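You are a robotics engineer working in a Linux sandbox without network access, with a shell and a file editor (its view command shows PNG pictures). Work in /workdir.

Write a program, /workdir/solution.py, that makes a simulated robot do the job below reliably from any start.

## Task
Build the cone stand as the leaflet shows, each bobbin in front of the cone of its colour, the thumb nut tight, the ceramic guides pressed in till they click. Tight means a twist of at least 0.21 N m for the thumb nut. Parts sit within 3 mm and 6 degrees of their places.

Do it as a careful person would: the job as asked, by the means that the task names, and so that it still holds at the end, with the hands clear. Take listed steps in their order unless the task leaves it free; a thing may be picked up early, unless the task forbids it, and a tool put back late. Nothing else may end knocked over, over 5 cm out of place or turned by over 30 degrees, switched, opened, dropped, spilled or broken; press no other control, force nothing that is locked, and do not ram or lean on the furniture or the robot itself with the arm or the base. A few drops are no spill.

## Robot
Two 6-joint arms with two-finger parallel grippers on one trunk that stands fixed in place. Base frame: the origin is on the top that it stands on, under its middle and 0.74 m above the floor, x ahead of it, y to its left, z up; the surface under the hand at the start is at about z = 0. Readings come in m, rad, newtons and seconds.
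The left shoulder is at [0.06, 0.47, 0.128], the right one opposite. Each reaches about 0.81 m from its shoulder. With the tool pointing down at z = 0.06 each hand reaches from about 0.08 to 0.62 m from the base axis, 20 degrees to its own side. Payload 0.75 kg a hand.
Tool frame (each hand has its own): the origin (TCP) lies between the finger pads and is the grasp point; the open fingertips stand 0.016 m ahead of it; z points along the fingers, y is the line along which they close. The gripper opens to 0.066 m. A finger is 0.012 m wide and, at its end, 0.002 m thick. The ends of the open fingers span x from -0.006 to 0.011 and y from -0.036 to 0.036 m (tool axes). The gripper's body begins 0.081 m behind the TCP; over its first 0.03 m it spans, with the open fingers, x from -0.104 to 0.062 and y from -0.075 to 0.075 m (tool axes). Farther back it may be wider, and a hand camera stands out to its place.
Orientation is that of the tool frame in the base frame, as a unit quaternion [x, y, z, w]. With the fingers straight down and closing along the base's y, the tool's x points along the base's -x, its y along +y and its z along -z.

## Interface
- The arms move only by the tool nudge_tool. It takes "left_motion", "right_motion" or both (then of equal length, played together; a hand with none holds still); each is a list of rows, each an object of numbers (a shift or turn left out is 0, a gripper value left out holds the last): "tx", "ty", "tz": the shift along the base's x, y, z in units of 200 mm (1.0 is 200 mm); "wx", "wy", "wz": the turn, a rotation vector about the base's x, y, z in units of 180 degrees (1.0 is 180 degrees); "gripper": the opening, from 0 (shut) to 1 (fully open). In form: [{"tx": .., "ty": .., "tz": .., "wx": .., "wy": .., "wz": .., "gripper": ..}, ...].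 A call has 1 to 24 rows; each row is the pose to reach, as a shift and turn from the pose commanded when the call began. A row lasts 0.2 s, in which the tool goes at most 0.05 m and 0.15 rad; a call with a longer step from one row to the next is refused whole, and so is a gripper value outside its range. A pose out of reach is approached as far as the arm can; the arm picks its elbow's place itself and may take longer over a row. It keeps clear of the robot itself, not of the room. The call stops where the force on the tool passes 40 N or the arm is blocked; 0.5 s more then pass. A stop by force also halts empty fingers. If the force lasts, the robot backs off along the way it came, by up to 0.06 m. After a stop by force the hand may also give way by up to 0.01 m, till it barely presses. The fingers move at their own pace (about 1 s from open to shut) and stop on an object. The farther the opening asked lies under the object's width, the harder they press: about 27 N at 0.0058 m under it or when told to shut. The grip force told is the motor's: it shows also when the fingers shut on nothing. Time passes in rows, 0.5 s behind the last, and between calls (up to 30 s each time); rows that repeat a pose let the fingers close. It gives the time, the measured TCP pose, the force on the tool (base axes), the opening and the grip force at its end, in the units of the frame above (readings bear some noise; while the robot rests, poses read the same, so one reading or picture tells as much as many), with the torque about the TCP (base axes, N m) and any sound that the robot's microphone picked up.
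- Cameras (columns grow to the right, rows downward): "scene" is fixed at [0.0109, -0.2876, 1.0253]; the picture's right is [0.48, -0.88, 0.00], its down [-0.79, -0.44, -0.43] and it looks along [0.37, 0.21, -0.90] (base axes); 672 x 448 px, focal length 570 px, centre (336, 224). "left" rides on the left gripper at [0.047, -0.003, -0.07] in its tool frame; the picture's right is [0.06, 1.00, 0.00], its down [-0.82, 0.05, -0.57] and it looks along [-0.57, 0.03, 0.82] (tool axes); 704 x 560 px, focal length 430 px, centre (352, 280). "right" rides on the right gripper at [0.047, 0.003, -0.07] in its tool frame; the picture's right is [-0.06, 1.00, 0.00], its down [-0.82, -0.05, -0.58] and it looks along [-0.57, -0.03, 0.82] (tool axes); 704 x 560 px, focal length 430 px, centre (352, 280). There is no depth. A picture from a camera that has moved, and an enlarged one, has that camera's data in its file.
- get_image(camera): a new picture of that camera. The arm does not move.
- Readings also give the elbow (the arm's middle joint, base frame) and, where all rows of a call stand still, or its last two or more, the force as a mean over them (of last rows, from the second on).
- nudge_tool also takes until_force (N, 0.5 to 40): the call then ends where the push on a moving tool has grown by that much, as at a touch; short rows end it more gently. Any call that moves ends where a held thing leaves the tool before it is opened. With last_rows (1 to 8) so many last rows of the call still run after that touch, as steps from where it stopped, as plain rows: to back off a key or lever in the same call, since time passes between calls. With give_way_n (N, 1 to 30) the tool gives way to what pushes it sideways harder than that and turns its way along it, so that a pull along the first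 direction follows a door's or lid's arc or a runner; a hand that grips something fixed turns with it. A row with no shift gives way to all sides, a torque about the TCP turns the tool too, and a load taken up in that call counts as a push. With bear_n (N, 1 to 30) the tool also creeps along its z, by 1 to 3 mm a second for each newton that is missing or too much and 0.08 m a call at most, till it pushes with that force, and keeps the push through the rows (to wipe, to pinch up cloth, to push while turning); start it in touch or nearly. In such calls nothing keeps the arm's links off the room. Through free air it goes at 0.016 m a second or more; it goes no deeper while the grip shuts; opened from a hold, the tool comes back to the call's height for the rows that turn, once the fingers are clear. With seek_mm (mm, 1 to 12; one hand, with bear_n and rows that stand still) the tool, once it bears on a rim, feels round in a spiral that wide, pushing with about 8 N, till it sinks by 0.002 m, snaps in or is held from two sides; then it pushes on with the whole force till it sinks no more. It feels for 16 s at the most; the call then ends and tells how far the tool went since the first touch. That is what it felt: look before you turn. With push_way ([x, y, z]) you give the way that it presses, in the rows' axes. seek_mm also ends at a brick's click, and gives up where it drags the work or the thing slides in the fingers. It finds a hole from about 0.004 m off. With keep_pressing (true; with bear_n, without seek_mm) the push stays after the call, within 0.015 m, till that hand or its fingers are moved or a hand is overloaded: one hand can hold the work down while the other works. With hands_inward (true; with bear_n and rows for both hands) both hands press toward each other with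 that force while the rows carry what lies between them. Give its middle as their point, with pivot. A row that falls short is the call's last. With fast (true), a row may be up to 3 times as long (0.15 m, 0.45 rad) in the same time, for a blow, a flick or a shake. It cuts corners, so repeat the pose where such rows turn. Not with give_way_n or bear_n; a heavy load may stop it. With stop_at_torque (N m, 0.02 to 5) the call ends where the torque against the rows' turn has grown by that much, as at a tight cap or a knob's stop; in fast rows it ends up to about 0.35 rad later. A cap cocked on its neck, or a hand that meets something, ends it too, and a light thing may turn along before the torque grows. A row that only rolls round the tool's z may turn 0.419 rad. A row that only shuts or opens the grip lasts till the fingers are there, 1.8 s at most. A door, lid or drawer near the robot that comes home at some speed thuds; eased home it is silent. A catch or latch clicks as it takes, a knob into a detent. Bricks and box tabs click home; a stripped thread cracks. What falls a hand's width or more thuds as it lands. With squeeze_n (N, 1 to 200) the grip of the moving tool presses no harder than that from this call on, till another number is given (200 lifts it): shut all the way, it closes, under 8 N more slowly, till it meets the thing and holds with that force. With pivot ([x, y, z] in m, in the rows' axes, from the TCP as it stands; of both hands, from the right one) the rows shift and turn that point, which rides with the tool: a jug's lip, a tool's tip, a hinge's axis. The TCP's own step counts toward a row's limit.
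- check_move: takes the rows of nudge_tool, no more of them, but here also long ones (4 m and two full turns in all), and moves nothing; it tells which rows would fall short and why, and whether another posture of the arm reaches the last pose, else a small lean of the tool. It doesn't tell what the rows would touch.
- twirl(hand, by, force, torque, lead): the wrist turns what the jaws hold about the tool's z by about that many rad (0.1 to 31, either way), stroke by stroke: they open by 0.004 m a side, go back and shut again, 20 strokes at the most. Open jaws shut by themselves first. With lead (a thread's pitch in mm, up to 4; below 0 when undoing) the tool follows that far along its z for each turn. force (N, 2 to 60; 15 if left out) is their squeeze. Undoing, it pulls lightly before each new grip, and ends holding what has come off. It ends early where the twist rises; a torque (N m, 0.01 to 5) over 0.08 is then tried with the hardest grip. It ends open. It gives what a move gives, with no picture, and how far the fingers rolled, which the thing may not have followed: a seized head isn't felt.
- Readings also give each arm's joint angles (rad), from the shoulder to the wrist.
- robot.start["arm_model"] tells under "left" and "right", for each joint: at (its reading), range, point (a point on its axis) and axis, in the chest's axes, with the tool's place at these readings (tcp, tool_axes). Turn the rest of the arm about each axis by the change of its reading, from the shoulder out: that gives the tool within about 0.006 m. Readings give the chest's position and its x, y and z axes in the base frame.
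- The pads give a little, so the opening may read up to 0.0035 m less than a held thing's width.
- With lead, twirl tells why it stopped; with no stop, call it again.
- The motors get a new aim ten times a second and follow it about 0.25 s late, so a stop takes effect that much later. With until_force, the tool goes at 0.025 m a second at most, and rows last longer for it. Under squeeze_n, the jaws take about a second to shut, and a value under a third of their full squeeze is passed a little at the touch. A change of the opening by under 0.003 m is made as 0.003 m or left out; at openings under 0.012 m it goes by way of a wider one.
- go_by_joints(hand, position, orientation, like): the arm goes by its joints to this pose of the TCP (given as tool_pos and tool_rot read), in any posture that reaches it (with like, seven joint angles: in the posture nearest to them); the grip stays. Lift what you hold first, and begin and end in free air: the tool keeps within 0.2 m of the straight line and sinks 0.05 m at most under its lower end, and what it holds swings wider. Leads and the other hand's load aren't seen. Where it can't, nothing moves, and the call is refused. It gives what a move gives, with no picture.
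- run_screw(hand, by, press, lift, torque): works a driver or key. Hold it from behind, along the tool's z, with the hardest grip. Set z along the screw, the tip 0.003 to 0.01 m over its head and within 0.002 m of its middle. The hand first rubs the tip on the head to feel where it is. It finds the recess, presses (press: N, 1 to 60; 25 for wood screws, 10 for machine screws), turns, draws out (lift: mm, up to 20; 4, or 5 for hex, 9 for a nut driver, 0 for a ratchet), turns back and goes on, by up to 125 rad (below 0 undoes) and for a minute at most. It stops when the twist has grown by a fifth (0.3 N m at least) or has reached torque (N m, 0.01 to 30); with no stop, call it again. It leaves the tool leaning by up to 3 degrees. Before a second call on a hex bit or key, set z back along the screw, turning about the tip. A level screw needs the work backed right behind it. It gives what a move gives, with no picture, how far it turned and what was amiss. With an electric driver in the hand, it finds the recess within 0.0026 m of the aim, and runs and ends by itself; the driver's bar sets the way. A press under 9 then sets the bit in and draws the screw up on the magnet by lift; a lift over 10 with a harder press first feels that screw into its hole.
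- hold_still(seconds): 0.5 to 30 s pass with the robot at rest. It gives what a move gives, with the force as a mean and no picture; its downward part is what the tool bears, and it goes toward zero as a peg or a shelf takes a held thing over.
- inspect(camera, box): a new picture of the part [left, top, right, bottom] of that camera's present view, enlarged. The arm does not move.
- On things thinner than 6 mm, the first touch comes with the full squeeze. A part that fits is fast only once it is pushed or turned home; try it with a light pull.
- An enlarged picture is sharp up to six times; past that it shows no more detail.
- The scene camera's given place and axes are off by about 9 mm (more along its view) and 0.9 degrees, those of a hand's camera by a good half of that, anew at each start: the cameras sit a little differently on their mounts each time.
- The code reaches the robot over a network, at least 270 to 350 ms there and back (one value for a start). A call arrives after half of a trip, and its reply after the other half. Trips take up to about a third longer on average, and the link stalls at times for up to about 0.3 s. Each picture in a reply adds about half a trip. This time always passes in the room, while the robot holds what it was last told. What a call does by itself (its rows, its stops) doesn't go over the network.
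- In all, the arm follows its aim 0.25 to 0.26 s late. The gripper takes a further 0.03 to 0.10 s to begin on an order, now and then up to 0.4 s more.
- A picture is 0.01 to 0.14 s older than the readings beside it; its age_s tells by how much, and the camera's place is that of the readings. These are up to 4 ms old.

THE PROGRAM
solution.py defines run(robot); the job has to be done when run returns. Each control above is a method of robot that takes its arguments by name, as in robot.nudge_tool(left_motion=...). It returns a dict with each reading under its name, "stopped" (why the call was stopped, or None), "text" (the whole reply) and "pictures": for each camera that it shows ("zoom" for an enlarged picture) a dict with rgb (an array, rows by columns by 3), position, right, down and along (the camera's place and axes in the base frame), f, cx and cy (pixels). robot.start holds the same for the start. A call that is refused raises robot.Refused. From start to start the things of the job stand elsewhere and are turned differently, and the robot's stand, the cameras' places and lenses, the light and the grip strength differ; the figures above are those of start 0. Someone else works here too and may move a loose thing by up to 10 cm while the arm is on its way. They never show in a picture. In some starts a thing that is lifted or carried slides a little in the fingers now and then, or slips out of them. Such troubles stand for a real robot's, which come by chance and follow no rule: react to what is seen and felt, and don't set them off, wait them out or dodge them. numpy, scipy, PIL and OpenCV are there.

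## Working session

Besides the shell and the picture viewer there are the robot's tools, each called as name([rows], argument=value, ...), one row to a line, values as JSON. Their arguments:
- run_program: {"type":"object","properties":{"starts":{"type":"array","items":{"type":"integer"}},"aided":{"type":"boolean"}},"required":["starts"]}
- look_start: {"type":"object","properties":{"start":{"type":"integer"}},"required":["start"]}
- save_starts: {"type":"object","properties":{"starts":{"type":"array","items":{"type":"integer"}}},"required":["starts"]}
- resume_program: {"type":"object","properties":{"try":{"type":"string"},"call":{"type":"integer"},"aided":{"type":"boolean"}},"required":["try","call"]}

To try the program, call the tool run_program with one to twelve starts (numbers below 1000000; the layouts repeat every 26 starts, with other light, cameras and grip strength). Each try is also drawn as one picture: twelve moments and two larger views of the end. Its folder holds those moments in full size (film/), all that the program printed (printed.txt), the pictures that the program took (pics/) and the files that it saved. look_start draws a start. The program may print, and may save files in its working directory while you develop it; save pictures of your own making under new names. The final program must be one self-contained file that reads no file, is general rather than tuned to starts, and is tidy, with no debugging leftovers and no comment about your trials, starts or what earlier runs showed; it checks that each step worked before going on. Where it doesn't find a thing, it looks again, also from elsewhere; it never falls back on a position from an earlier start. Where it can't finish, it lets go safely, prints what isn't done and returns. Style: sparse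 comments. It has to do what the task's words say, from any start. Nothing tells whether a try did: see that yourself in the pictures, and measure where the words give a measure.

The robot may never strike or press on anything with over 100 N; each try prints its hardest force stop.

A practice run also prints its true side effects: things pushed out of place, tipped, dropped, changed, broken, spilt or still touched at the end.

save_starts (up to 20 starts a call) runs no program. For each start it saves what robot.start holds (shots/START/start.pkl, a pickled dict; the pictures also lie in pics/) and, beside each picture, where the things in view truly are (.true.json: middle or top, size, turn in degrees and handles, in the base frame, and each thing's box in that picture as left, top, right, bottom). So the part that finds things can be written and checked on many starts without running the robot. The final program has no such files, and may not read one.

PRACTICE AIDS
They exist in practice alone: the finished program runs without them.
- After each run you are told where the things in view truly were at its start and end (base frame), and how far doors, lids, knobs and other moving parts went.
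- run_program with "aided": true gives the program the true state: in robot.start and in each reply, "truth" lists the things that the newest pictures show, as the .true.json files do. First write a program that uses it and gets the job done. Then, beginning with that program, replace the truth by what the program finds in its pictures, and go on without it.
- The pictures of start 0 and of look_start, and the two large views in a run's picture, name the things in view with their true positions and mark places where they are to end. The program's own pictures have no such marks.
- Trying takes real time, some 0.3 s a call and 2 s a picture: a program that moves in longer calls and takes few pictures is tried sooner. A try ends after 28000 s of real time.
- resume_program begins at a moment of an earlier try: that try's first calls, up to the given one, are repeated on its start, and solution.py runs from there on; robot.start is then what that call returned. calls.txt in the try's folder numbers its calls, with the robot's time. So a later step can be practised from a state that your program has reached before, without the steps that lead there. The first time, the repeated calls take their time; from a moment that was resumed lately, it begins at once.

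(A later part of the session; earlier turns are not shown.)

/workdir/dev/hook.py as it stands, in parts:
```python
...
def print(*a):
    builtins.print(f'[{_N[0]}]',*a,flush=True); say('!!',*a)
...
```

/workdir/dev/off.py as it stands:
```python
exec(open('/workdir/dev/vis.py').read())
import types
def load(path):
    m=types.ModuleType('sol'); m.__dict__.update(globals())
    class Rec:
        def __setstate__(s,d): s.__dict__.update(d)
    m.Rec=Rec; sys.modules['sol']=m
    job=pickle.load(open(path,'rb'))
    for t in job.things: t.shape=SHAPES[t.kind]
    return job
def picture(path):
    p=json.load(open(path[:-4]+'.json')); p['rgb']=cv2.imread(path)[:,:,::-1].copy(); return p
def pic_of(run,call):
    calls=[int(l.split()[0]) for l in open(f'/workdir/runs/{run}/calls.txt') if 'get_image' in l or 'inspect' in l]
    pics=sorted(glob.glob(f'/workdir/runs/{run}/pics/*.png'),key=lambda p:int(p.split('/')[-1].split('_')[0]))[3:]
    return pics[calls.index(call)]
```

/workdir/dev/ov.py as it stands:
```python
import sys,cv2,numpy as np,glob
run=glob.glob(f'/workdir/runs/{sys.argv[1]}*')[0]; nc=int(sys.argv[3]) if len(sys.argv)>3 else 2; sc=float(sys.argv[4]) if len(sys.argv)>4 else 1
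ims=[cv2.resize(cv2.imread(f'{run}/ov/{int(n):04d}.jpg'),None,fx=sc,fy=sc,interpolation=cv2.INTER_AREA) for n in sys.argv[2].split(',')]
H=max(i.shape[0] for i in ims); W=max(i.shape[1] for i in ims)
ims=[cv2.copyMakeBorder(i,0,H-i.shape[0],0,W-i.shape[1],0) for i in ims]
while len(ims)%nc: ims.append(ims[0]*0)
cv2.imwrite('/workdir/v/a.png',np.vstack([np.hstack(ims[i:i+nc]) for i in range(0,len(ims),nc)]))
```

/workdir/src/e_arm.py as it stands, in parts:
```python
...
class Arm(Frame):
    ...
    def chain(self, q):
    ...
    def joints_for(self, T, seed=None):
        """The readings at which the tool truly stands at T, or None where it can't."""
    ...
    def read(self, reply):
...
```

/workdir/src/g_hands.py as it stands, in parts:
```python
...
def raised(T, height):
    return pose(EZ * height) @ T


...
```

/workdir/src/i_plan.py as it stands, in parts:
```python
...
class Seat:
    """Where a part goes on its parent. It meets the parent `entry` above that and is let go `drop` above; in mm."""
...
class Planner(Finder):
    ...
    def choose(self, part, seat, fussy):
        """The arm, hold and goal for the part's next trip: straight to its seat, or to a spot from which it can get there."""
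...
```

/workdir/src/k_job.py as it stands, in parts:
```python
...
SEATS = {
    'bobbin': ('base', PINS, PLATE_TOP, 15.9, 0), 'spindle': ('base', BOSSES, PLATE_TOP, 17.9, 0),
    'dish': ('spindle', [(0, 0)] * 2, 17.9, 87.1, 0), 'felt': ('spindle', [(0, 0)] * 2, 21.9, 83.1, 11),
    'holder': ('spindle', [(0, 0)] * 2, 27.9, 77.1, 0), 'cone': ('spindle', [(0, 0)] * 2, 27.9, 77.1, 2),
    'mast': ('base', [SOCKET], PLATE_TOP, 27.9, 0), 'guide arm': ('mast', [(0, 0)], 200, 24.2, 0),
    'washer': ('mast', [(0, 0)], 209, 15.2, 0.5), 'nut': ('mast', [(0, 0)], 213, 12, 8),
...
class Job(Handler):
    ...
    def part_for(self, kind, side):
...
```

```bash
cd /workdir && cat runs/025_start126/printed.txt | head -30 | cut -c1-220; awk '/checkpoint holder/{f=1} f' runs/025_start126/log.txt | grep -v "off \[" | head -90 | cut -c1-200
```

```text
[239] the felt does not show where it should be; trying again
[297] the fingers do not get round the holder; trying again
[302] >> nudge_tool stopped in row 1 (left hand): the arm was blocked (hand on the robot's body None
[302] the left hand was stopped on its way: stopped in row 1 (left hand): the arm was blocked (hand on the robot's body); the commanded pose is now the measured one; trying again
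[310] >> nudge_tool stopped in row 2 (left hand): the arm was blocked (arm near the robot's bod None
[310] the left hand was stopped on its way: stopped in row 2 (left hand): the arm was blocked (arm near the robot's body); the commanded pose is now the measured one; trying again
[312] >> nudge_tool stopped in row 1 (left hand): the arm was blocked (arm near the robot's bod None
[313] >> nudge_tool stopped in row 2 (left hand): the arm was blocked (arm near the robot's bod None
[313] the left hand was stopped on its way: stopped in row 2 (left hand): the arm was blocked (arm near the robot's body); the commanded pose is now the measured one; trying again
[315] >> nudge_tool stopped in row 1 (left hand): the arm was blocked (arm near the robot's bod None
[316] >> nudge_tool stopped in row 3 (left hand): the arm was blocked (arm near the robot's bod None
[316] the left hand was stopped on its way: stopped in row 3 (left hand): the arm was blocked (arm near the robot's body); the commanded pose is now the measured one; trying again
[318] >> nudge_tool stopped in row 1 (left hand): the arm was blocked (arm near the robot's bod None
[319] >> nudge_tool stopped in row 2 (left hand): the arm was blocked (arm near the robot's bod None
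[319] the left hand was stopped on its way: stopped in row 2 (left hand): the arm was blocked (arm near the robot's body); the commanded pose is now the measured one; trying again
[321] >> nudge_tool stopped in row 1 (left hand): the arm was blocked (arm near the robot's bod None
[322] >> nudge_tool stopped in row 2 (left hand): the arm was blocked (arm near the robot's bod None
[322] the left hand was stopped on its way: stopped in row 2 (left hand): the arm was blocked (arm near the robot's body); the commanded pose is now the measured one; trying again
[324] >> nudge_tool stopped in row 1 (left hand): the arm was blocked (arm near the robot's bod None
[325] >> nudge_tool stopped in row 2 (left hand): the arm was blocked (arm near the robot's bod None
[325] the left hand was stopped on its way: stopped in row 2 (left hand): the arm was blocked (arm near the robot's body); the commanded pose is now the measured one; trying again
[327] >> nudge_tool stopped in row 1 (left hand): the arm was blocked (arm near the robot's bod None
[328] >> nudge_tool stopped in row 2 (left hand): the arm was blocked (arm near the robot's bod None
[328] the left hand was stopped on its way: stopped in row 2 (left hand): the arm was blocked (arm near the robot's body); the commanded pose is now the measured one; trying again
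[330] >> nudge_tool stopped in row 1 (left hand): the arm was blocked (arm near the robot's bod None
[331] >> nudge_tool stopped in row 2 (left hand): the arm was blocked (arm near the robot's bod None
[331] the left hand was stopped on its way: stopped in row 2 (left hand): the arm was blocked (arm near the robot's body); the commanded pose is now the measured one; trying again
[333] >> nudge_tool stopped in row 1 (left hand): the arm was blocked (hand on the robot's body None
[333] Stopped: the holder could not be fitted
[334] >> nudge_tool stopped in row 3 (left hand): the arm was blocked (hand on the robot's body None
== checkpoint holder0 call 254 cpu 171 18:20:47
  [256] track 0.87 z1.4 0.4s left89 hold70 cone90 cone90
plan holder left Seat tilt 23 take 38 at [292. 340.  27.] 0.9s
  [258] track 0.82 z1.0 0.2s left95 hold78 cone44
      259 go miss [-0.9 -0.8 -1.3] [-0.1 -0.   0.3] F [0. 1. 2.] 36.0
  [260] track 0.87 z0.5 0.3s left91 hold87
      261 go miss [0.9 0.6 1.1] [-0.1 -0.1  0.3] F [ 0.  2. -0.] 36.0
      262 go miss [ 0.7  0.2 -0.1] [ 0.1 -0.2 -0.1] F [-1.  2.  2.] 36.0
  263 grip 21.3
  [266] track 0.86 z1.5 0.4s base92 righ91 mast73 guid81 wash75 spin78 dish91 felt76 hold84
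      267 go miss [-1.6 -1.6 -3.5] [ 0.   0.1 -0.2] F [  4. -10.   3.] 21.3
  [268] track 0.86 z0.7 0.5s base92 righ92 mast73 guid79 wash69 spin77 dish93 felt76 hold84
      269 go miss [ 1.3  1.2 -4.1] [0.3 0.  0. ] F [ 3. -8.  2.] 21.3
      270 go miss [ 1.3  0.2 -0.8] [ 0.  -0.2  0. ] F [ 0. -0. -1.] 21.3
      271 go miss [ 1.6 -0.6  1.5] [-0.2 -0.2  0.1] F [ 2. -7.  1.] 21.3
      272 go miss [-0.6  1.1 -1.3] [0.4 0.1 0. ] F [-1.  0. -1.] 21.3
      273 go miss [-0.7  0.6  1.4] [ 0.1 -0.  -0.1] F [-1.  6. -1.] 21.3
  [274] track 0.84 z0.8 0.3s base92 righ93 mast75 guid79 wash67 guid52 spin76 dish92 felt75 hold80
      275 go miss [-1.1  0.4  3.1] [-0.1  0.  -0.1] F [-1.  2.  1.] 21.3
  [276] track 0.79 z2.8 0.7s base74 righ88 mast69 nut56 guid67 spin64 dish64 felt71 hold87
      277 go miss [0.9 0.7 3. ] [-0.2 -0.2 -0.1] F [ 0. -2.  1.] 21.3
  [278] track 0.74 z1.2 1.1s base76 righ61 mast72 nut52 guid63 dish66 felt75 hold72 MISS spindle 0.27 MISS washer -0.08 MISS guide 0.18
  279 grip 28.2
  [281] track 0.83 z2.0 0.5s base80 righ87 mast71 wash72 nut71 guid68 spin77 dish88 felt84 hold88
== checkpoint holder1 call 281 cpu 180 18:22:01
  [283] track 0.80 z2.2 0.5s base76 left92 bobb69 bobb56 hold81
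plan holder left Seat tilt -53 take 8 at [204. 399.  13.] 0.4s
  [286] track 0.80 z2.2 0.2s left83 hold76 cone77 cone81
      287 go miss [-7.6 34.7 49.9] [ 16.2  51.4 -49.8] F [ 5. -2.  2.] 36.0
      289 go miss [-9.4 47.3 48.9] [ 20.3  60.3 -55.9] F [ 5. -2.  2.] 36.0
      291 go miss [-9.5 53.1 48.5] [ 22.8  65.8 -59. ] F [ 5. -3.  1.] 36.0
      293 go miss [-13.6  63.4  47.2] [ 26.4  76.7 -65.8] F [ 4. -2.  1.] 36.0
  [294] track 0.87 z0.6 0.2s left76 hold87
      297 go miss [-34.2  89.   87.7] [  33.2  124.1 -103.2] F [-0. -1. -3.] 36.0
!! the fingers do not get round the holder; trying again
  298 grip 42.0
  [301] track 0.87 z0.6 0.0s 
   [301] trials holder r0.04 0.8s []
   [301] trials holder r0.13 4.2s []
!! >> nudge_tool stopped in row 1 (left hand): the arm was blocked (hand on the robot's body None
!! the left hand was stopped on its way: stopped in row 1 (left hand): the arm was blocked (hand on the robot's body); the commanded pose is now the measured one; trying again
  303 grip 64.8
  [306] track 0.87 z0.6 0.0s 
   [306] trials holder r0.04 0.5s []
   [306] trials holder r0.13 4.1s []
  [309] track 0.87 z0.6 0.0s 
   [309] trials holder r0.04 0.5s []
   [309] trials holder r0.13 3.1s []
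!! >> nudge_tool stopped in row 2 (left hand): the arm was blocked (arm near the robot's bod None
!! the left hand was stopped on its way: stopped in row 2 (left hand): the arm was blocked (arm near the robot's body); the commanded pose is now the measured one; trying again
  311 grip 66.0
!! >> nudge_tool stopped in row 1 (left hand): the arm was blocked (arm near the robot's bod None
!! >> nudge_tool stopped in row 2 (left hand): the arm was blocked (arm near the robot's bod None
!! the left hand was stopped on its way: stopped in row 2 (left hand): the arm was blocked (arm near the robot's body); the commanded pose is now the measured one; trying again
  314 grip 66.0
!! >> nudge_tool stopped in row 1 (left hand): the arm was blocked (arm near the robot's bod None
!! >> nudge_tool stopped in row 3 (left hand): the arm was blocked (arm near the robot's bod None
!! the left hand was stopped on its way: stopped in row 3 (left hand): the arm was blocked (arm near the robot's body); the commanded pose is now the measured one; trying again
  317 grip 66.0
!! >> nudge_tool stopped in row 1 (left hand): the arm was blocked (arm near the robot's bod None
!! >> nudge_tool stopped in row 2 (left hand): the arm was blocked (arm near the robot's bod None
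!! the left hand was stopped on its way: stopped in row 2 (left hand): the arm was blocked (arm near the robot's body); the commanded pose is now the measured one; trying again
  320 grip 66.0
!! >> nudge_tool stopped in row 1 (left hand): the arm was blocked (arm near the robot's bod None
!! >> nudge_tool stopped in row 2 (left hand): the arm was blocked (arm near the robot's bod None
!! the left hand was stopped on its way: stopped in row 2 (left hand): the arm was blocked (arm near the robot's body); the commanded pose is now the measured one; trying again
  323 grip 66.0
!! >> nudge_tool stopped in row 1 (left hand): the arm was blocked (arm near the robot's bod None
!! >> nudge_tool stopped in row 2 (left hand): the arm was blocked (arm near the robot's bod None
!! the left hand was stopped on its way: stopped in row 2 (left hand): the arm was blocked (arm near the robot's body); the commanded pose is now the measured one; trying again
  326 grip 66.0
!! >> nudge_tool stopped in row 1 (left hand): the arm was blocked (arm near the robot's bod None
!! >> nudge_tool stopped in row 2 (left hand): the arm was blocked (arm near the robot's bod None
!! the left hand was stopped on its way: stopped in row 2 (left hand): the arm was blocked (arm near the robot's body); the commanded pose is now the measured one; trying again
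  329 grip 66.0
!! >> nudge_tool stopped in row 1 (left hand): the arm was blocked (arm near the robot's bod None
!! >> nudge_tool stopped in row 2 (left hand): the arm was blocked (arm near the robot's bod None
!! the left hand was stopped on its way: stopped in row 2 (left hand): the arm was blocked (arm near the robot's body); the commanded pose is now the measured one; trying again
  332 grip 66.0
!! >> nudge_tool stopped in row 1 (left hand): the arm was blocked (hand on the robot's body None
!! Stopped: the holder could not be fitted
!! >> nudge_tool stopped in row 3 (left hand): the arm was blocked (hand on the robot's body None
!! the left hand was stopped on its way: stopped in row 3 (left hand): the arm was blocked (hand on the robot's body); the commanded pose is now the measured one
!! Not done: holder 2 is not fitted; cone 1 is not fitted; cone 2 is not fitted; mast 1 is not fitted; guide arm 1 is not fitted; washer 1 is not fitted; nut 1 is not fitted; guide 1 is not fitted; gu
```

```bash
cd /workdir && export OMP_NUM_THREADS=1 && cat > /tmp/t1.py <<'EOF'
exec(open('/workdir/dev/off.py').read())
run='025_start126'
job=load(f'/workdir/runs/{run}/ck/0281_holder1.pkl')
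part=job.part_for('holder',1)
parent, places, z, entry, drop = SEATS['holder']
seat = Seat(job.placed[parent,1], *places[1], z, entry, drop)
arm,(hold,spare),goal=job.choose(part,seat,True)
T=part.T@hold
print(part.T, T)
q=arm.joints_for(T); print(q, arm.chain(q)[1], arm.limits, arm.q_home, arm.axes)
for h in (0.03,0.06,0.1): print(arm.joints_for(raised(T,h),q))
EOF
python3 /tmp/t1.py; ls runs/025_start126 runs/025_start126/film; sed -n 283,290p runs/025_start126/calls.txt
```

```text
[[ 0.12  0.11 -0.99  0.22]
 [ 0.01 -0.99 -0.11  0.4 ]
 [-0.99 -0.   -0.12  0.02]
 [ 0.    0.    0.    1.  ]] [[-0.73 -0.14  0.67  0.19]
 [ 0.08  0.96  0.28  0.39]
 [-0.68  0.26 -0.69  0.03]
 [ 0.    0.    0.    1.  ]]
[ 1.57 -0.2   2.89 -0.86  1.04  2.26] [[0.06 0.47 0.08]
 [0.06 0.47 0.13]
 [0.06 0.47 0.43]
 [0.06 0.38 0.25]
 [0.06 0.34 0.16]
 [0.13 0.37 0.09]] [[-3.05  3.05]
 [-1.82  1.22]
 [ 0.03  3.11]
 [-3.05  3.05]
 [-1.83  2.2 ]
 [-3.05  3.05]] [ 0.67 -0.    1.41 -0.    1.75  0.67] [[ 0.    0.   -1.  ]
 [ 0.62  0.78  0.  ]
 [ 0.62  0.78  0.  ]
 [-0.77  0.61 -0.16]
 [ 0.62  0.78  0.  ]
 [ 0.01 -0.01  1.  ]]
[ 1.57 -0.38  2.86 -0.78  1.19  2.07]
[ 1.57 -0.52  2.8  -0.73  1.33  1.93]
[ 1.57 -0.66  2.71 -0.71  1.49  1.78]
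runs/025_start126:
calls.txt
ck
film
film.png
log.txt
ov
pics
printed.txt
solution.py

runs/025_start126/film:
00_0s.png
01_36s.png
02_66s.png
03_118s.png
04_151s.png
05_203s.png
06_244s.png
07_304s.png
08_379s.png
09_470s.png
10_596s.png
11_721s.png
283 617.4 s get_image
284 621.6 s nudge_tool
285 623.9 s nudge_tool
286 624.2 s get_image
287 628.6 s nudge_tool
288 634.3 s nudge_tool
289 636.8 s nudge_tool
290 642.5 s nudge_tool
```

```bash
cd /workdir && cat runs/025_start120/printed.txt | cut -c1-200; awk '/checkpoint spindle/{f=1} f' runs/025_start120/log.txt | grep -n "checkpoint\|plan\|!!" | head -30; awk '/checkpoint spindle1/{f=1} f' runs/025_start120/log.txt | head -75 | cut -c1-160
```

```text
[179] the spindle does not go in; trying again
[223] the spindle does not go in; trying again
[271] the spindle does not go in; trying again
[316] the spindle does not go in; trying again
[363] the spindle does not go in; trying again
[409] the spindle does not go in; trying again
[828] twist 0.28
[935] The cone stand is built.
1:== checkpoint spindle0 call 103 cpu 97 18:13:23
4:plan spindle left Seat tilt 15 take -45 at [328. 129.  61.] 0.1s
27:== checkpoint spindle1 call 126 cpu 101 18:14:05
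30:plan spindle left Seat tilt 23 take -53 at [407. 117.  62.] 0.2s
106:!! the spindle does not go in; trying again
175:!! the spindle does not go in; trying again
249:!! the spindle does not go in; trying again
320:!! the spindle does not go in; trying again
392:!! the spindle does not go in; trying again
463:!! the spindle does not go in; trying again
476:plan spindle right Seat tilt -60 take 102 at [149.  60.   4.] 0.5s
506:== checkpoint dish0 call 448 cpu 152 18:24:03
509:plan dish left Seat tilt 23 take 30 at [341. 215.  14.] 1.5s
532:== checkpoint dish1 call 470 cpu 161 18:24:59
535:plan dish left Seat tilt 23 take 36 at [355. 304.  14.] 2.0s
560:== checkpoint felt0 call 493 cpu 170 18:25:56
563:plan felt left Seat tilt 23 take 0 at [245. 137.  20.] 1.3s
596:== checkpoint felt1 call 521 cpu 183 18:27:28
599:plan felt left Seat tilt 23 take -117 at [257. 215.  20.] 1.6s
625:== checkpoint holder0 call 544 cpu 192 18:28:37
628:plan holder left Seat tilt 23 take -108 at [253. 282.  28.] 0.8s
655:== checkpoint holder1 call 568 cpu 202 18:29:34
658:plan holder left Seat tilt 23 take 81 at [265. 375.  23.] 0.4s
707:== checkpoint cone0 call 606 cpu 218 18:31:50
710:plan cone left Seat tilt 23 take 7 at [424. 202.  50.] 0.8s
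733:== checkpoint cone1 call 628 cpu 225 18:32:31
736:plan cone left Seat tilt 30 take 22 at [439. 291.  50.] 0.8s
765:== checkpoint mast0 call 655 cpu 233 18:33:32
768:plan mast right Seat tilt -0 take 3 at [ 426. -396.  122.] 0.0s
807:== checkpoint guidearm0 call 687 cpu 243 18:34:40
== checkpoint spindle1 call 126 cpu 101 18:14:05
  [128] track 0.80 z1.0 0.4s base82 left84 spin64 cone83 cone67
    off [-298.6 -109.3   -4.4] tilt 0.0
plan spindle left Seat tilt 23 take -53 at [407. 117.  62.] 0.2s
  [130] track 0.83 z0.6 0.2s base83 left92 righ53 spin78 MISS guide 0.32
      131 go miss [-0.9  0.   0.1] [-0.   0.3 -0.3] F [ 1. -2.  1.] 23.8
  [132] track 0.85 z1.1 0.1s base80 left92 spin79
      133 go miss [-0.3  0.5 -0.9] [ 0.1 -0.1 -0.4] F [ 2. -2.  2.] 23.8
  134 grip 8.6
  [137] track 0.79 z2.2 0.7s base80 righ76 guid75 nut42 spin85 MISS guide 0.34
      138 go miss [-0.1  0.  -3.1] [ 0.2  0.3 -0.1] F [ 1. -7. -1.] 8.6
  [139] track 0.81 z1.1 0.4s base77 righ79 guid80 spin85 MISS nut 0.26 MISS guide 0.23
      140 go miss [ 0.9  0.7 -0.2] [ 0.   0.1 -0.1] F [ 2. -8. -0.] 8.6
    off [-1.  -0.5 23.7] tilt 0.1
      141 go miss [-0.1  1.6 -2.8] [ 0.3  0.1 -0.2] F [-1.  4. -2.] 8.6
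    off [-0.5 -2.  19.1] tilt 0.3
      142 go miss [-0.1  0.3 -0. ] [-0.   0.1 -0.1] F [ 1. -1. -1.] 8.6
    off [ 0.2 -0.4 23.9] tilt 0.1
      143 go miss [ 0.3 -1.4  6.2] [-0.9 -0.2  0. ] F [ 1. -4.  6.] 8.6
    off [ 0.3  3.  17.2] tilt 0.9
      144 go miss [-0.6 -0.6  0.8] [-0.2 -0.1 -0.2] F [-0.  1. -3.] 8.6
  [145] recheck moved spindle [ 2.95 -0.61 -0.61] [ 0.41  2.66 -0.06] score 0.87
  [145] track 0.80 z1.0 0.3s base78 righ77 guid71 nut42 spin89 MISS guide 0.22
      146 go miss [-0.  -0.1  2.2] [-0.3 -0.   0. ] F [  2. -10.   0.] 8.6
    off [ 0.1  0.6 26.1] tilt 0.3
      147 go miss [-0.  -1.4  5.8] [-0.8  0.   0.2] F [-1.  1.  2.] 8.6
    off [ 1.   2.5 16.8] tilt 0.8
      148 go miss [ 0.3 -0.6  0.5] [ 0.  -0.2 -0.2] F [ 2. -6. -1.] 8.6
  [149] track 0.78 z1.5 0.4s base80 righ78 guid70 nut55 spin83 MISS guide 0.33
      150 go miss [-0.1 -0.3 -1.4] [-0.1 -0.1 -0.1] F [ 1. -8. -0.] 8.6
    off [ 0.2  0.4 22.5] tilt 0.1
      151 go miss [ 0.3 -1.2  5.9] [-0.9 -0.1  0. ] F [-1.  2.  2.] 8.6
    off [ 0.4  2.7 16.9] tilt 0.9
      152 go miss [-0.8  0.1 -1.7] [ 0.1  0.1 -0.2] F [ 0. -2. -2.] 8.6
  [153] track 0.77 z1.4 0.5s base79 righ79 guid52 nut55 spin80 MISS guide 0.35
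      154 go miss [0.  0.2 0.7] [-0.2  0.2  0.1] F [ 1. -2. -2.] 8.6
    off [ 0.2  0.  24.7] tilt 0.3
      155 go miss [-0.4 -0.2  5.9] [-0.5 -0.2 -0.2] F [-1.  1.  4.] 8.6
    off [ 0.5  1.  16.9] tilt 0.5
      156 go miss [-0.3  0.1  0.1] [ 0.1 -0.1 -0.1] F [-1.  1. -2.] 8.6
  [157] recheck moved spindle [ 3.1  -0.17 -1.46] [0.16 2.34 0.1 ] score 0.88
  [157] track 0.79 z0.5 0.4s base79 righ80 guid63 nut57 spin86 MISS guide 0.39
      158 go miss [ 0.7 -0.3  0. ] [-0.  -0.1 -0.1] F [ 2. -9.  0.] 8.6
    off [-0.7  0.7 23.9] tilt 0.1
      159 go miss [0.4 0.1 0.4] [-0.1 -0.1 -0.1] F [ 2. -6.  0.] 8.6
    off [-0.5  0.2 22.3] tilt 0.1
      160 go miss [0.5 0.1 6. ] [-0.5 -0.1  0.2] F [0. 2. 2.] 8.6
    off [-0.4  0.9 17. ] tilt 0.5
      161 go miss [ 0.2 -0.1  0.3] [ 0.1 -0.   0.2] F [-0. -4. -2.] 8.6
  [162] track 0.75 z1.2 0.3s base81 righ81 guid63 nut61 guid40 spin87
      163 go miss [-0.2  0.9 -1.9] [0.2 0.1 0. ] F [ 0.  3. -2.] 8.6
    off [-0.1 -1.4 22. ] tilt 0.3
      164 go miss [-0.2 -0.3  0.8] [-0.1  0.1 -0. ] F [-1.  2. -1.] 8.6
    off [ 0.5  0.3 22.7] tilt 0.1
      165 go miss [-0.  -1.5  6.4] [-0.8 -0.1 -0.1] F [-0. -1.  5.] 8.6
    off [ 1.   2.8 17.4] tilt 0.8
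      166 go miss [-0.  -1.4  1.7] [-0.4 -0.   0.1] F [ 1. -9.  1.] 8.6
  [167] track 0.75 z1.4 0.3s base85 righ82 guid45 nut58 guid45 spin83
      168 go miss [ 1.  -0.4  0.3] [ 0.1 -0.3  0. ] F [ 1. -3. -1.] 8.6
    off [-1.3  0.8 24.2] tilt 0.3
      169 go miss [-0.7 -0.5  0.1] [-0.2  0.2 -0.1] F [ 2. -6.  0.] 8.6
    off [ 1.4  0.3 22.1] tilt 0.3
      170 go miss [-0.  -0.3  1. ] [-0.   0.  -0.1] F [-0. -3. -3.] 8.6
    off [ 0.1  0.3 24.9] tilt 0.0
      171 go miss [ 0.1 -0.8  6.2] [-0.8 -0.1  0. ] F [-1.  4.  0.] 8.6
    off [ 0.5  2.2 17.2] tilt 0.8
      172 go miss [-0.4  0.4  0.2] [ 0.1  0.  -0.2] F [ 2. -4. -2.] 8.6
  [173] track 0.75 z1.3 0.5s base82 righ81 nut60 guid44 spin82 MISS guide arm 0.25
      174 go miss [ 0.5  0.5 -0.7] [0.2 0.2 0. ] F [ 2. -7.  0.] 8.6
    off [-0.5 -0.7 23.2] tilt 0.3
      175 go miss [-0.3  0.5 -0.3] [ 0.1  0.1 -0. ] F [ 1. -0. -2.] 8.6
    off [ 0.3 -0.8 21.6] tilt 0.2
      176 go miss [ 0.6  0.1 -0.1] [ 0.1 -0.1  0.1] F [ 0. -0. -3.] 8.6
    off [-0.9  0.1 23.8] tilt 0.2
      177 go miss [0.5 0.1 0.6] [-0.1 -0.1  0.1] F [ 0. -0. -2.] 8.6
```

```bash
cd /workdir && python3 dev/ov.py 025_start120 139,149,162,173 2 1.2
```

```text
(no output)
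```

View /workdir/v/a.png

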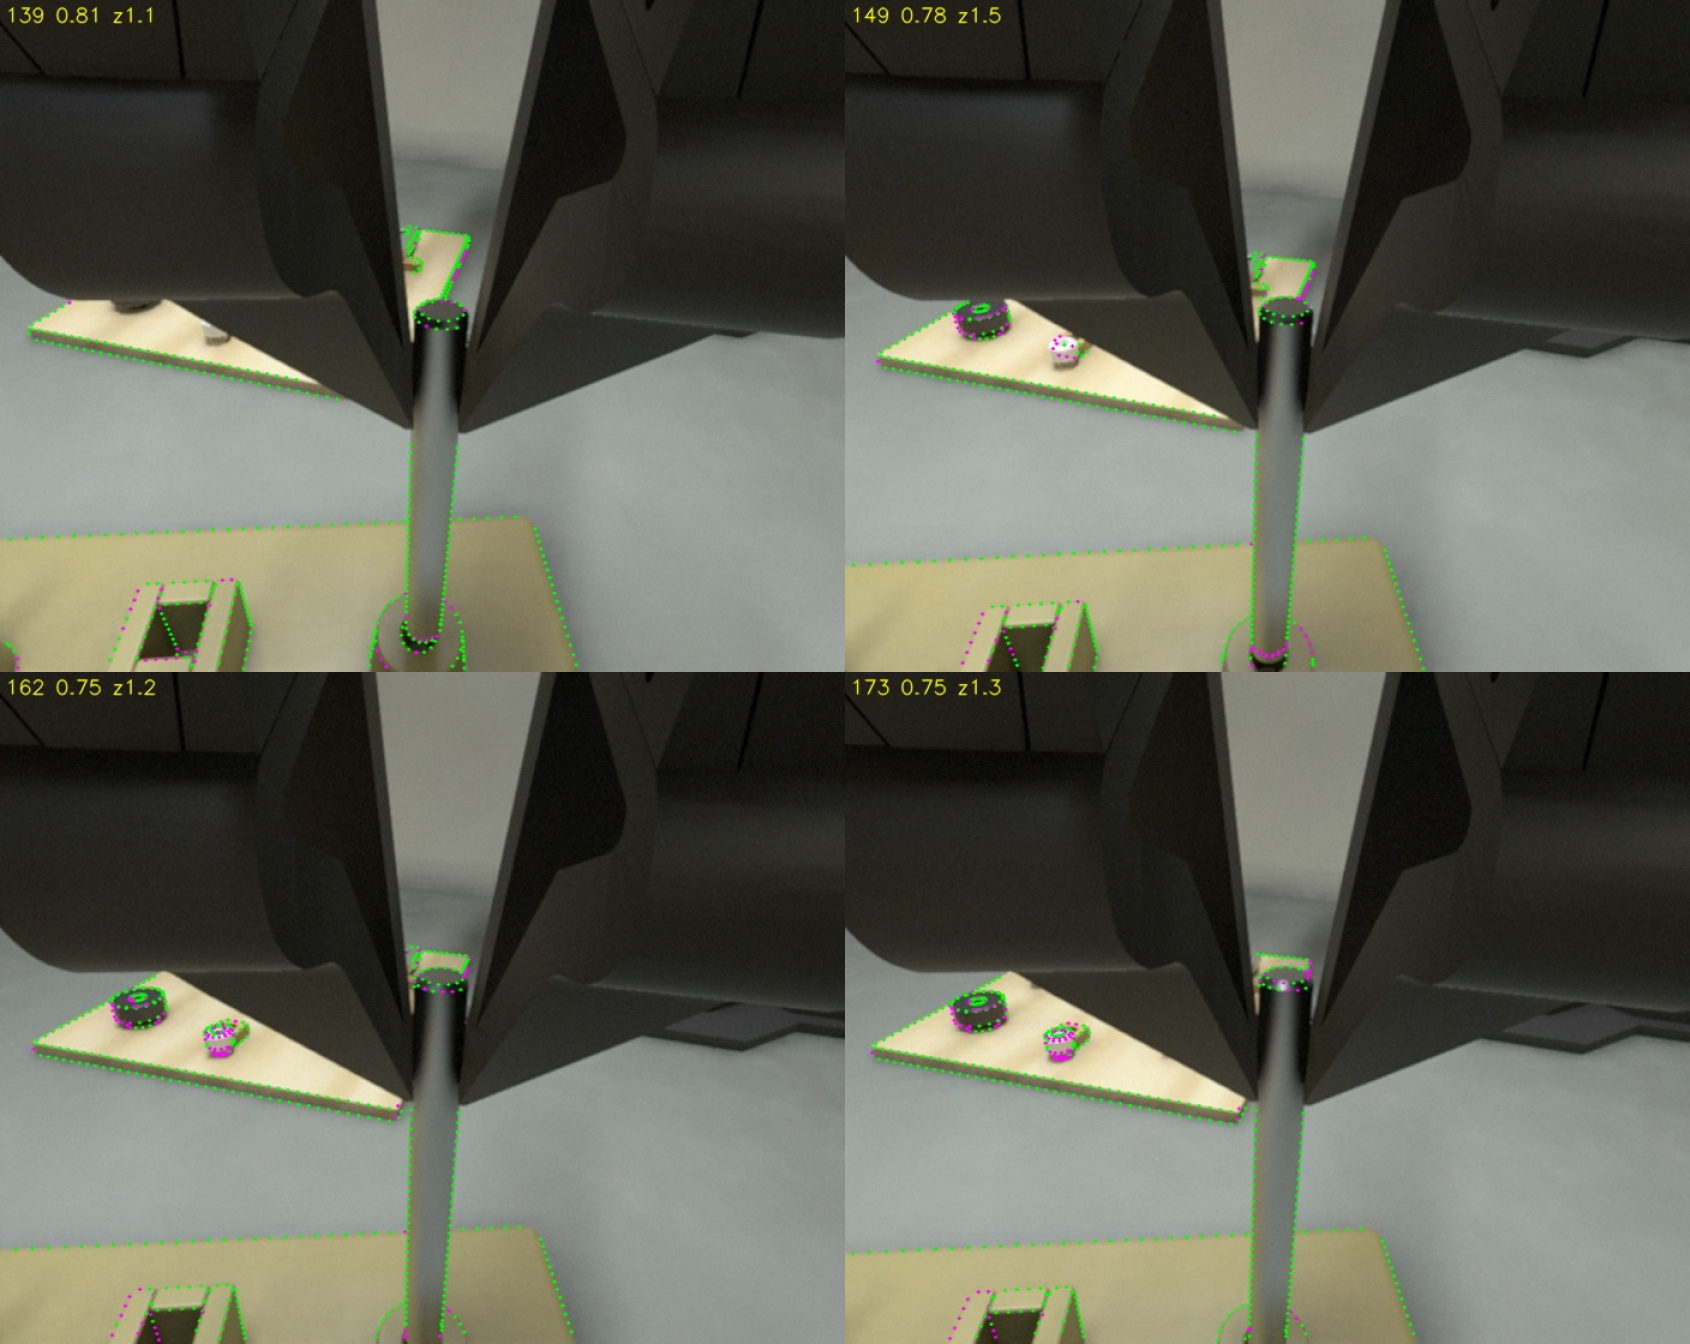

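```bash
cd /workdir && cat > dev/dips.py <<'EOF'
import sys,re,glob,collections
rows=collections.defaultdict(list)
for d in sorted(glob.glob(f'/workdir/runs/{sys.argv[1]}_start*')):
    L=open(d+'/log.txt').read().split('== checkpoint ')[1:]
    calls=[int(b.split()[2]) for b in L]
    for i,b in enumerate(L):
        name=b.split()[0].rstrip('01')
        if i+1<len(L): n=calls[i+1]-calls[i]
        else: n=int(re.findall(r'(\d+) (?:go|grip)',b)[-1])-calls[i] if re.findall(r'(\d+) (?:go|grip)',b) else 0
        t=re.findall(r'plan .*? tilt (-?\d+)',b)
        rows[name].append(f"{n}({','.join(t).replace('-0','0')})")
print(' '.join(d.split('start')[1] for d in sorted(glob.glob(f'/workdir/runs/{sys.argv[1]}_start*'))))
for k,v in rows.items(): print(k,' '.join(v))
EOF
python3 dev/dips.py 025
```

```text
106 109 110 111 112 114 116 120 123 125 126 128
base 20() 18() 18() 22() 19() 22() 21() 16() 23() 19() 18() 18()
bobbin 25(-8) 21(0) 25(-15) 23(0) 35(-8) 23(0) 22(8) 24(0) 23(8) 23(8) 36(-15) 28(0) 32(-8) 51(8,0) 30(15) 26(0) 25(8) 30(0) 27(-15) 88(8,-15) 22(15) 23(8) 52(-15) 23(8)
spindle 75(23) 27(15) 34(23) 45(23) 28(23) 22(23) 26(30) 22(23) 38(0) 24(30) 22(8) 25(30) 25(30) 32(23) 23(15) 322(23,-60) 37(0) 31(30) 25(30) 40(8) 23(15) 27(15) 24(30) 22(23)
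dish 24(23) 22(23) 23(23) 28(30) 24(23) 22(23) 24(30) 23(8) 22(0) 24(30) 25(8) 24(30) 26(30) 23(15) 22(23) 23(23) 24(8) 25(30) 25(30) 24(0) 26(23) 22(23) 28(30) 24(30)
felt 24(23) 21(23) 23(15) 23(23) 29(23) 22(23) 22(30) 29(0) 29(0) 28(30) 21(0) 26(30) 25(30) 27(15) 28(23) 23(23) 25(0) 22(30) 23(30) 22(0) 22(23) 38(23) 22(30) 21(15)
holder 22(23) 26(60) 25(23) 66(-120,90,60) 22(23) 27(60) 21(30) 29(0) 27(0) 26(60) 27(0) 23(30) 24(30) 21(15) 24(23) 38(23) 22(0) 26(60) 24(30) 22(0) 27(23) 51(-53) 26(60) 23(23)
cone 25(30) 21(23) 23(23) 22(30) 24(30) 26(23) 24(30) 24(8) 26(8) 26(30) 26(0) 22(30) 26(30) 29(23) 22(23) 27(30) 23(8) 22(38) 23(38) 24(8) 25(30) 26(23)
mast 30(0) 43(0) 32(0) 33(0) 29(0) 31(0) 40(0) 32(0) 49(0) 143(-8,-8) 38(0)
guidearm 34(0) 27(0) 27(0) 25(8) 28(8) 51(0) 22(0) 25(8) 22(8) 26(15) 23(0)
washer 21(0) 23(0) 22(8) 24(8) 22(8) 23(8) 21(0) 22(8) 21(0) 22(15) 21(0)
nut 97(0) 106(0) 91(0) 151(0,45,45,45) 139(0) 128(0) 98(0) 95(0) 103(0) 97(8) 90(0)
guide 33(-8) 37(8) 34(0) 37(8) 47(-45,0) 32(8) 39(15) 31(0) 53(15) 29(0) 34(0) 52(0) 47(-38,8) 56(0) 41(15) 28(0) 29(0) 30(23) 34(0) 64(90,53,8)
```

```bash
cd /workdir && cat runs/025_start125/printed.txt | cut -c1-200; awk '/checkpoint bobbin1/{f=1} f' runs/025_start125/log.txt | head -60 | cut -c1-130;  awk '/checkpoint mast0/{f=1} f' runs/025_start125/log.txt | head -48 | cut -c1-130
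```

```text
[77] the bobbin does not show where it should be; trying again
[143] the bobbin does not go in; trying again
[471] the mast does not go in; trying again
[514] the mast does not go in; trying again
[700] twist 0.32
[764] The cone stand is built.
== checkpoint bobbin1 call 73 cpu 47 18:09:28
  [75] track 0.80 z1.0 0.3s righ90 bobb63 mast80 guid69 wash72 nut64 guid73 guid65
    off [-367.2    0.7   -5. ] tilt 0.9
plan bobbin right Seat tilt 8 take 2 at [ 382. -361.   13.] 0.6s
  [77] track 0.80 z1.4 0.7s righ84 mast73 wash81 guid69 MISS bobbin 0.01
!! the bobbin does not show where it should be; trying again
  78 grip 45.4
  [81] track 0.82 z0.8 0.4s righ87 mast77 guid74 wash75 nut60 guid76 guid70 MISS bobbin -0.14
   [81] trials bobbin r0.04 1.5s [(np.float64(0.66), 0), (np.float64(0.62), 3), (np.float64(0.45), 90), (np.float64(0.41), 90)]
   [82] trials bobbin r0.012 0.2s []
   [82] trials bobbin r0.13 5.5s [(np.float64(0.66), 0), (np.float64(0.62), 3), (np.float64(0.45), 90), (np.float64(0.41), 90)]
   [83] trials bobbin r0.012 0.7s [(np.float64(0.2), 90), (np.float64(0.19), 95)]
   [83] trials bobbin r0.04 1.5s [(np.float64(0.66), 0), (np.float64(0.62), 3), (np.float64(0.43), 90), (np.float64(0.41), 90)]
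   [84] trials bobbin r0.012 0.2s []
   [84] trials bobbin r0.13 4.7s [(np.float64(0.66), 0), (np.float64(0.62), 3), (np.float64(0.44), 90), (np.float64(0.41), 90)]
   [85] trials bobbin r0.012 0.3s []
  [87] track 0.77 z1.5 1.0s righ88 mast54 guid73 wash71 nut73 guid76 MISS bobbin 0.02
   [87] trials bobbin r0.04 1.4s [(np.float64(0.67), 0), (np.float64(0.6), 4), (np.float64(0.46), 90), (np.float64(0.41), 90)]
   [88] trials bobbin r0.012 0.4s []
   [88] trials bobbin r0.13 5.7s [(np.float64(0.67), 0), (np.float64(0.6), 4), (np.float64(0.47), 90), (np.float64(0.4), 90)]
   [89] trials bobbin r0.012 0.3s []
  [91] track 0.83 z0.8 0.4s righ87 mast83 guid82 wash74 nut68 guid74 guid67
   [91] trials bobbin r0.12 4.2s [(np.float64(0.7), 0), (np.float64(0.64), 1), (np.float64(0.39), 90), (np.float64(0.34), 97)]
   [92] trials bobbin r0.012 1.0s [(np.float64(0.82), 0), (np.float64(0.72), 0)]
  [92] FOUND bobbin [ 416. -381.   12.] tilt 0 blue
    off [-397.5  -24.    -6.4] tilt 0.1
plan bobbin right Seat tilt -15 take 77 at [ 416. -381.   12.] 1.1s
  [95] wide try [('right tray', 0.32)]
  [95] track 0.74 z3.9 1.7s bobb76 wash80 nut67 MISS right tray 0.58 MISS mast 0.27
      96 go miss [0.9 0.9 1.5] [ 0.4 -0.1 -0.1] F [-0.  1.  2.] 39.4
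  [97] wide try [('right tray', 0.39)]
  [97] track 0.76 z1.6 0.8s bobb76 wash79 nut67 MISS right tray 0.52 MISS mast 0.33
      98 go miss [0.4 0.5 0.9] [ 0.3 -0.2  0.1] F [-2. -0.  2.] 39.4
  99 grip 24.1
  [102] track 0.68 z1.1 0.2s base64 bobb66 bobb71
      103 go miss [-0.4  0.9 -0.5] [ 0.2 -0.1 -0.1] F [3. 8. 1.] 24.1
  [104] track 0.65 z1.0 0.2s base59 bobb65 bobb71
      105 go miss [-0.4  0.7  1.8] [ 0.2  0.  -0. ] F [2. 8. 1.] 24.1
    off [ 0.9  0.1 23.7] tilt 0.2
      106 go miss [ 0.3 -1.4 -1.6] [-0.3 -0.3 -0.1] F [-2. -6. -0.] 24.1
    off [-1.5  0.2 18.4] tilt 0.4
      107 go miss [ 0.3 -0.8 -2.2] [-0.2  0.1  0.1] F [ 0.  1. -2.] 24.1
    off [-0.9  0.  19.7] tilt 0.2
      108 go miss [ 1.  -0.3  0.2] [ 0.1 -0.1 -0.1] F [-1. -3. -1.] 24.1
    off [-0.6 -0.9 20.1] tilt 0.1
      109 go miss [ 0.5 -0.6  6. ] [ 0.1 -0.2 -0. ] F [-0. -1.  5.] 24.1
    off [-0.7 -0.4 14.9] tilt 0.3
      110 go miss [0.9 1.1 0.6] [-0.1 -0.3 -0.1] F [-0.  0. -1.] 24.1
  [111] recheck moved bobbin [-0.14  0.02 -0.99] [ 0.96 -4.7   0.47] score 0.71
  [111] track 0.67 z0.7 0.2s base62 bobb72 bobb71
      112 go miss [0.5 0.  2. ] [-0.  -0.1 -0.1] F [-1. -3.  1.] 24.1
    off [-0.2 -0.5 23.9] tilt 0.1
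      113 go miss [-0.3  0.   5.3] [ 0.2 -0.2  0. ] F [-1. -1.  6.] 24.1
    off [ 0.2  0.2 14.2] tilt 0.3
      114 go miss [0.1 1.7 0.1] [ 0.1 -0.1 -0.1] F [ 2.  4. -0.] 24.1
  [115] track 0.69 z0.9 0.2s base65 bobb72 bobb71
      116 go miss [-0.3  0.8  0.4] [ 0.  0. -0.] F [2. 9. 0.] 24.1
    off [ 0.9  0.  22.2] tilt 0.1
      117 go miss [-0.5 -1.2 -1.9] [-0.3  0.1  0.1] F [-1. -4. -1.] 24.1
    off [-1.   0.9 18. ] tilt 0.3
== checkpoint mast0 call 413 cpu 163 18:23:43
  [416] track 0.81 z2.4 0.4s righ93 mast76 wash73 nut63
    off [-410.5  -95.8   -4.2] tilt 0.0
plan mast right Seat tilt -8 take 1 at [ 444. -412.  122.] 0.1s
  [418] track 0.83 z1.4 0.2s righ91 mast71 wash70 nut73
      419 go miss [ 0.7 -0.6 -2.9] [-0.1  0.5 -0.1] F [4. 1. 1.] 28.1
      420 go miss [ 0.7 -0.4 -0. ] [ 0.  -0.1 -0.2] F [ 2. -0. -2.] 28.1
  [421] track 0.81 z0.8 0.1s righ90 mast71 wash68 nut70
      422 go miss [ 1.5 -0.4 -1. ] [-0.   0.1 -0.1] F [ 4. -0.  4.] 28.1
      423 go miss [-0.2 -0.1 -0.1] [ 0.  -0.   0.1] F [6. 0. 1.] 28.1
  424 grip 13.3
  [428] track 0.74 z3.2 1.6s base73 left83 righ85 bobb70 mast52 guid60 spin52 spin55 dish71 dish71 felt69 cone82 cone81 MISS felt 
      429 go miss [ 0.5 -0.2 -2.5] [-0.4  0.2  0. ] F [ 5. 10.  2.] 13.3
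  [430] recheck moved mast [ 1.56  1.8  -0.9 ] [-0.52  0.79 -0.04] score 0.74
  [430] track 0.78 z1.3 0.8s base77 left82 righ85 bobb69 mast73 spin52 spin55 dish77 dish72 felt67 cone76 cone82 MISS felt 0.36
      431 go miss [ 1.8 -0.   0.7] [ 0.1  0.  -0.1] F [4. 6. 1.] 13.3
    off [-0.4 -1.6 34.6] tilt 0.1
      432 go miss [0.2 0.1 0.2] [-0.1  0.1 -0. ] F [5. 8. 3.] 13.3
    off [-0.2  0.  32.1] tilt 0.1
      433 go miss [-1.  -0.9  4.5] [ 0.5 -0.1  0.1] F [2. 5. 2.] 13.3
    off [ 0.7  0.6 25.3] tilt 0.5
      434 go miss [-1.1 -1.7  4.2] [ 0.5 -0.1  0.3] F [-4. -8. -6.] 13.3
  [435] track 0.78 z1.2 1.1s base79 left85 righ81 bobb71 mast75 spin55 spin58 dish72 dish70 felt69 felt43 cone82 cone81 MISS guide
      436 go miss [ 0.2 -1.6  1.2] [ 0.1 -0.1 -0.2] F [-3. -3. -3.] 13.3
    off [-1.4 -0.1 35.1] tilt 0.2
      437 go miss [-0.2 -0.4  1. ] [-0.  -0.1 -0. ] F [-0. -2. -2.] 13.3
    off [-0.5  0.1 32.9] tilt 0.1
      438 go miss [-0.8 -0.9  8.2] [ 0.8 -0.3 -0.1] F [ 3.  6. 11.] 13.3
    off [ 1.4 -0.6 29.1] tilt 0.9
      439 go miss [-0.6 -1.   0.4] [ 0.3 -0.  -0.1] F [-3. -8. -6.] 13.3
  [440] track 0.78 z5.4 1.2s base84 left86 righ82 bobb71 mast71 spin55 spin54 dish71 dish69 felt70 felt42 cone80 cone82 MISS guide
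      441 go miss [-0.1 -0.1 -1. ] [ 0.1  0.1 -0. ] F [ 4. 10.  3.] 13.3
    off [ 0.3  0.2 32.9] tilt 0.1
      442 go miss [-0.9 -0.7  8.1] [ 0.9 -0.2  0. ] F [ 3.  5. 11.] 13.5
    off [ 1.9 -0.4 29. ] tilt 0.9
      443 go miss [-0.5 -0.3  2.6] [0.3 0.  0.1] F [-4. -8. -7.] 13.5
  [444] track 0.80 z2.3 1.1s base83 left87 righ83 bobb75 mast77 spin55 spin57 dish76 dish75 felt69 cone80 cone82 MISS felt 0.26
      445 go miss [ 0.4  0.6 -1.3] [ 0.1 -0.  -0.1] F [4. 9. 2.] 13.5
    off [ 0.6 -0.8 32.6] tilt 0.1
      446 go miss [-0.1 -0.6 -1.2] [-0.2  0.1 -0.1] F [ 5. 11.  2.] 13.5
    off [-1.   0.8 30.7] tilt 0.2
      447 go miss [-0.4 -0.  -1.3] [-0.   0.1  0.3] F [-2. -4. -6.] 13.5
    off [ 0.1  0.6 32.6] tilt 0.1
      448 go miss [-1.  -1.5  8.1] [ 0.9 -0.3 -0.2] F [2. 5. 8.] 13.5
    off [ 1.2 -0.4 29. ] tilt 1.0
      449 go miss [ 0.3 -0.6  4.2] [ 0.5 -0.1  0. ] F [-4. -8. -6.] 13.5
  [450] track 0.79 z1.4 0.9s base81 left86 righ85 bobb72 mast74 spin55 spin57 dish72 dish73 felt65 cone82 cone82 MISS bobbin 0.35 
      451 go miss [ 1.2 -0.4  2.1] [ 0.  -0.1 -0.1] F [3. 5. 2.] 13.5
```

```bash
cd /workdir && python3 dev/ov.py 025_start125 81,82,95,104,115,130,430,440,450 3 0.8
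```

```text
(no output)
```

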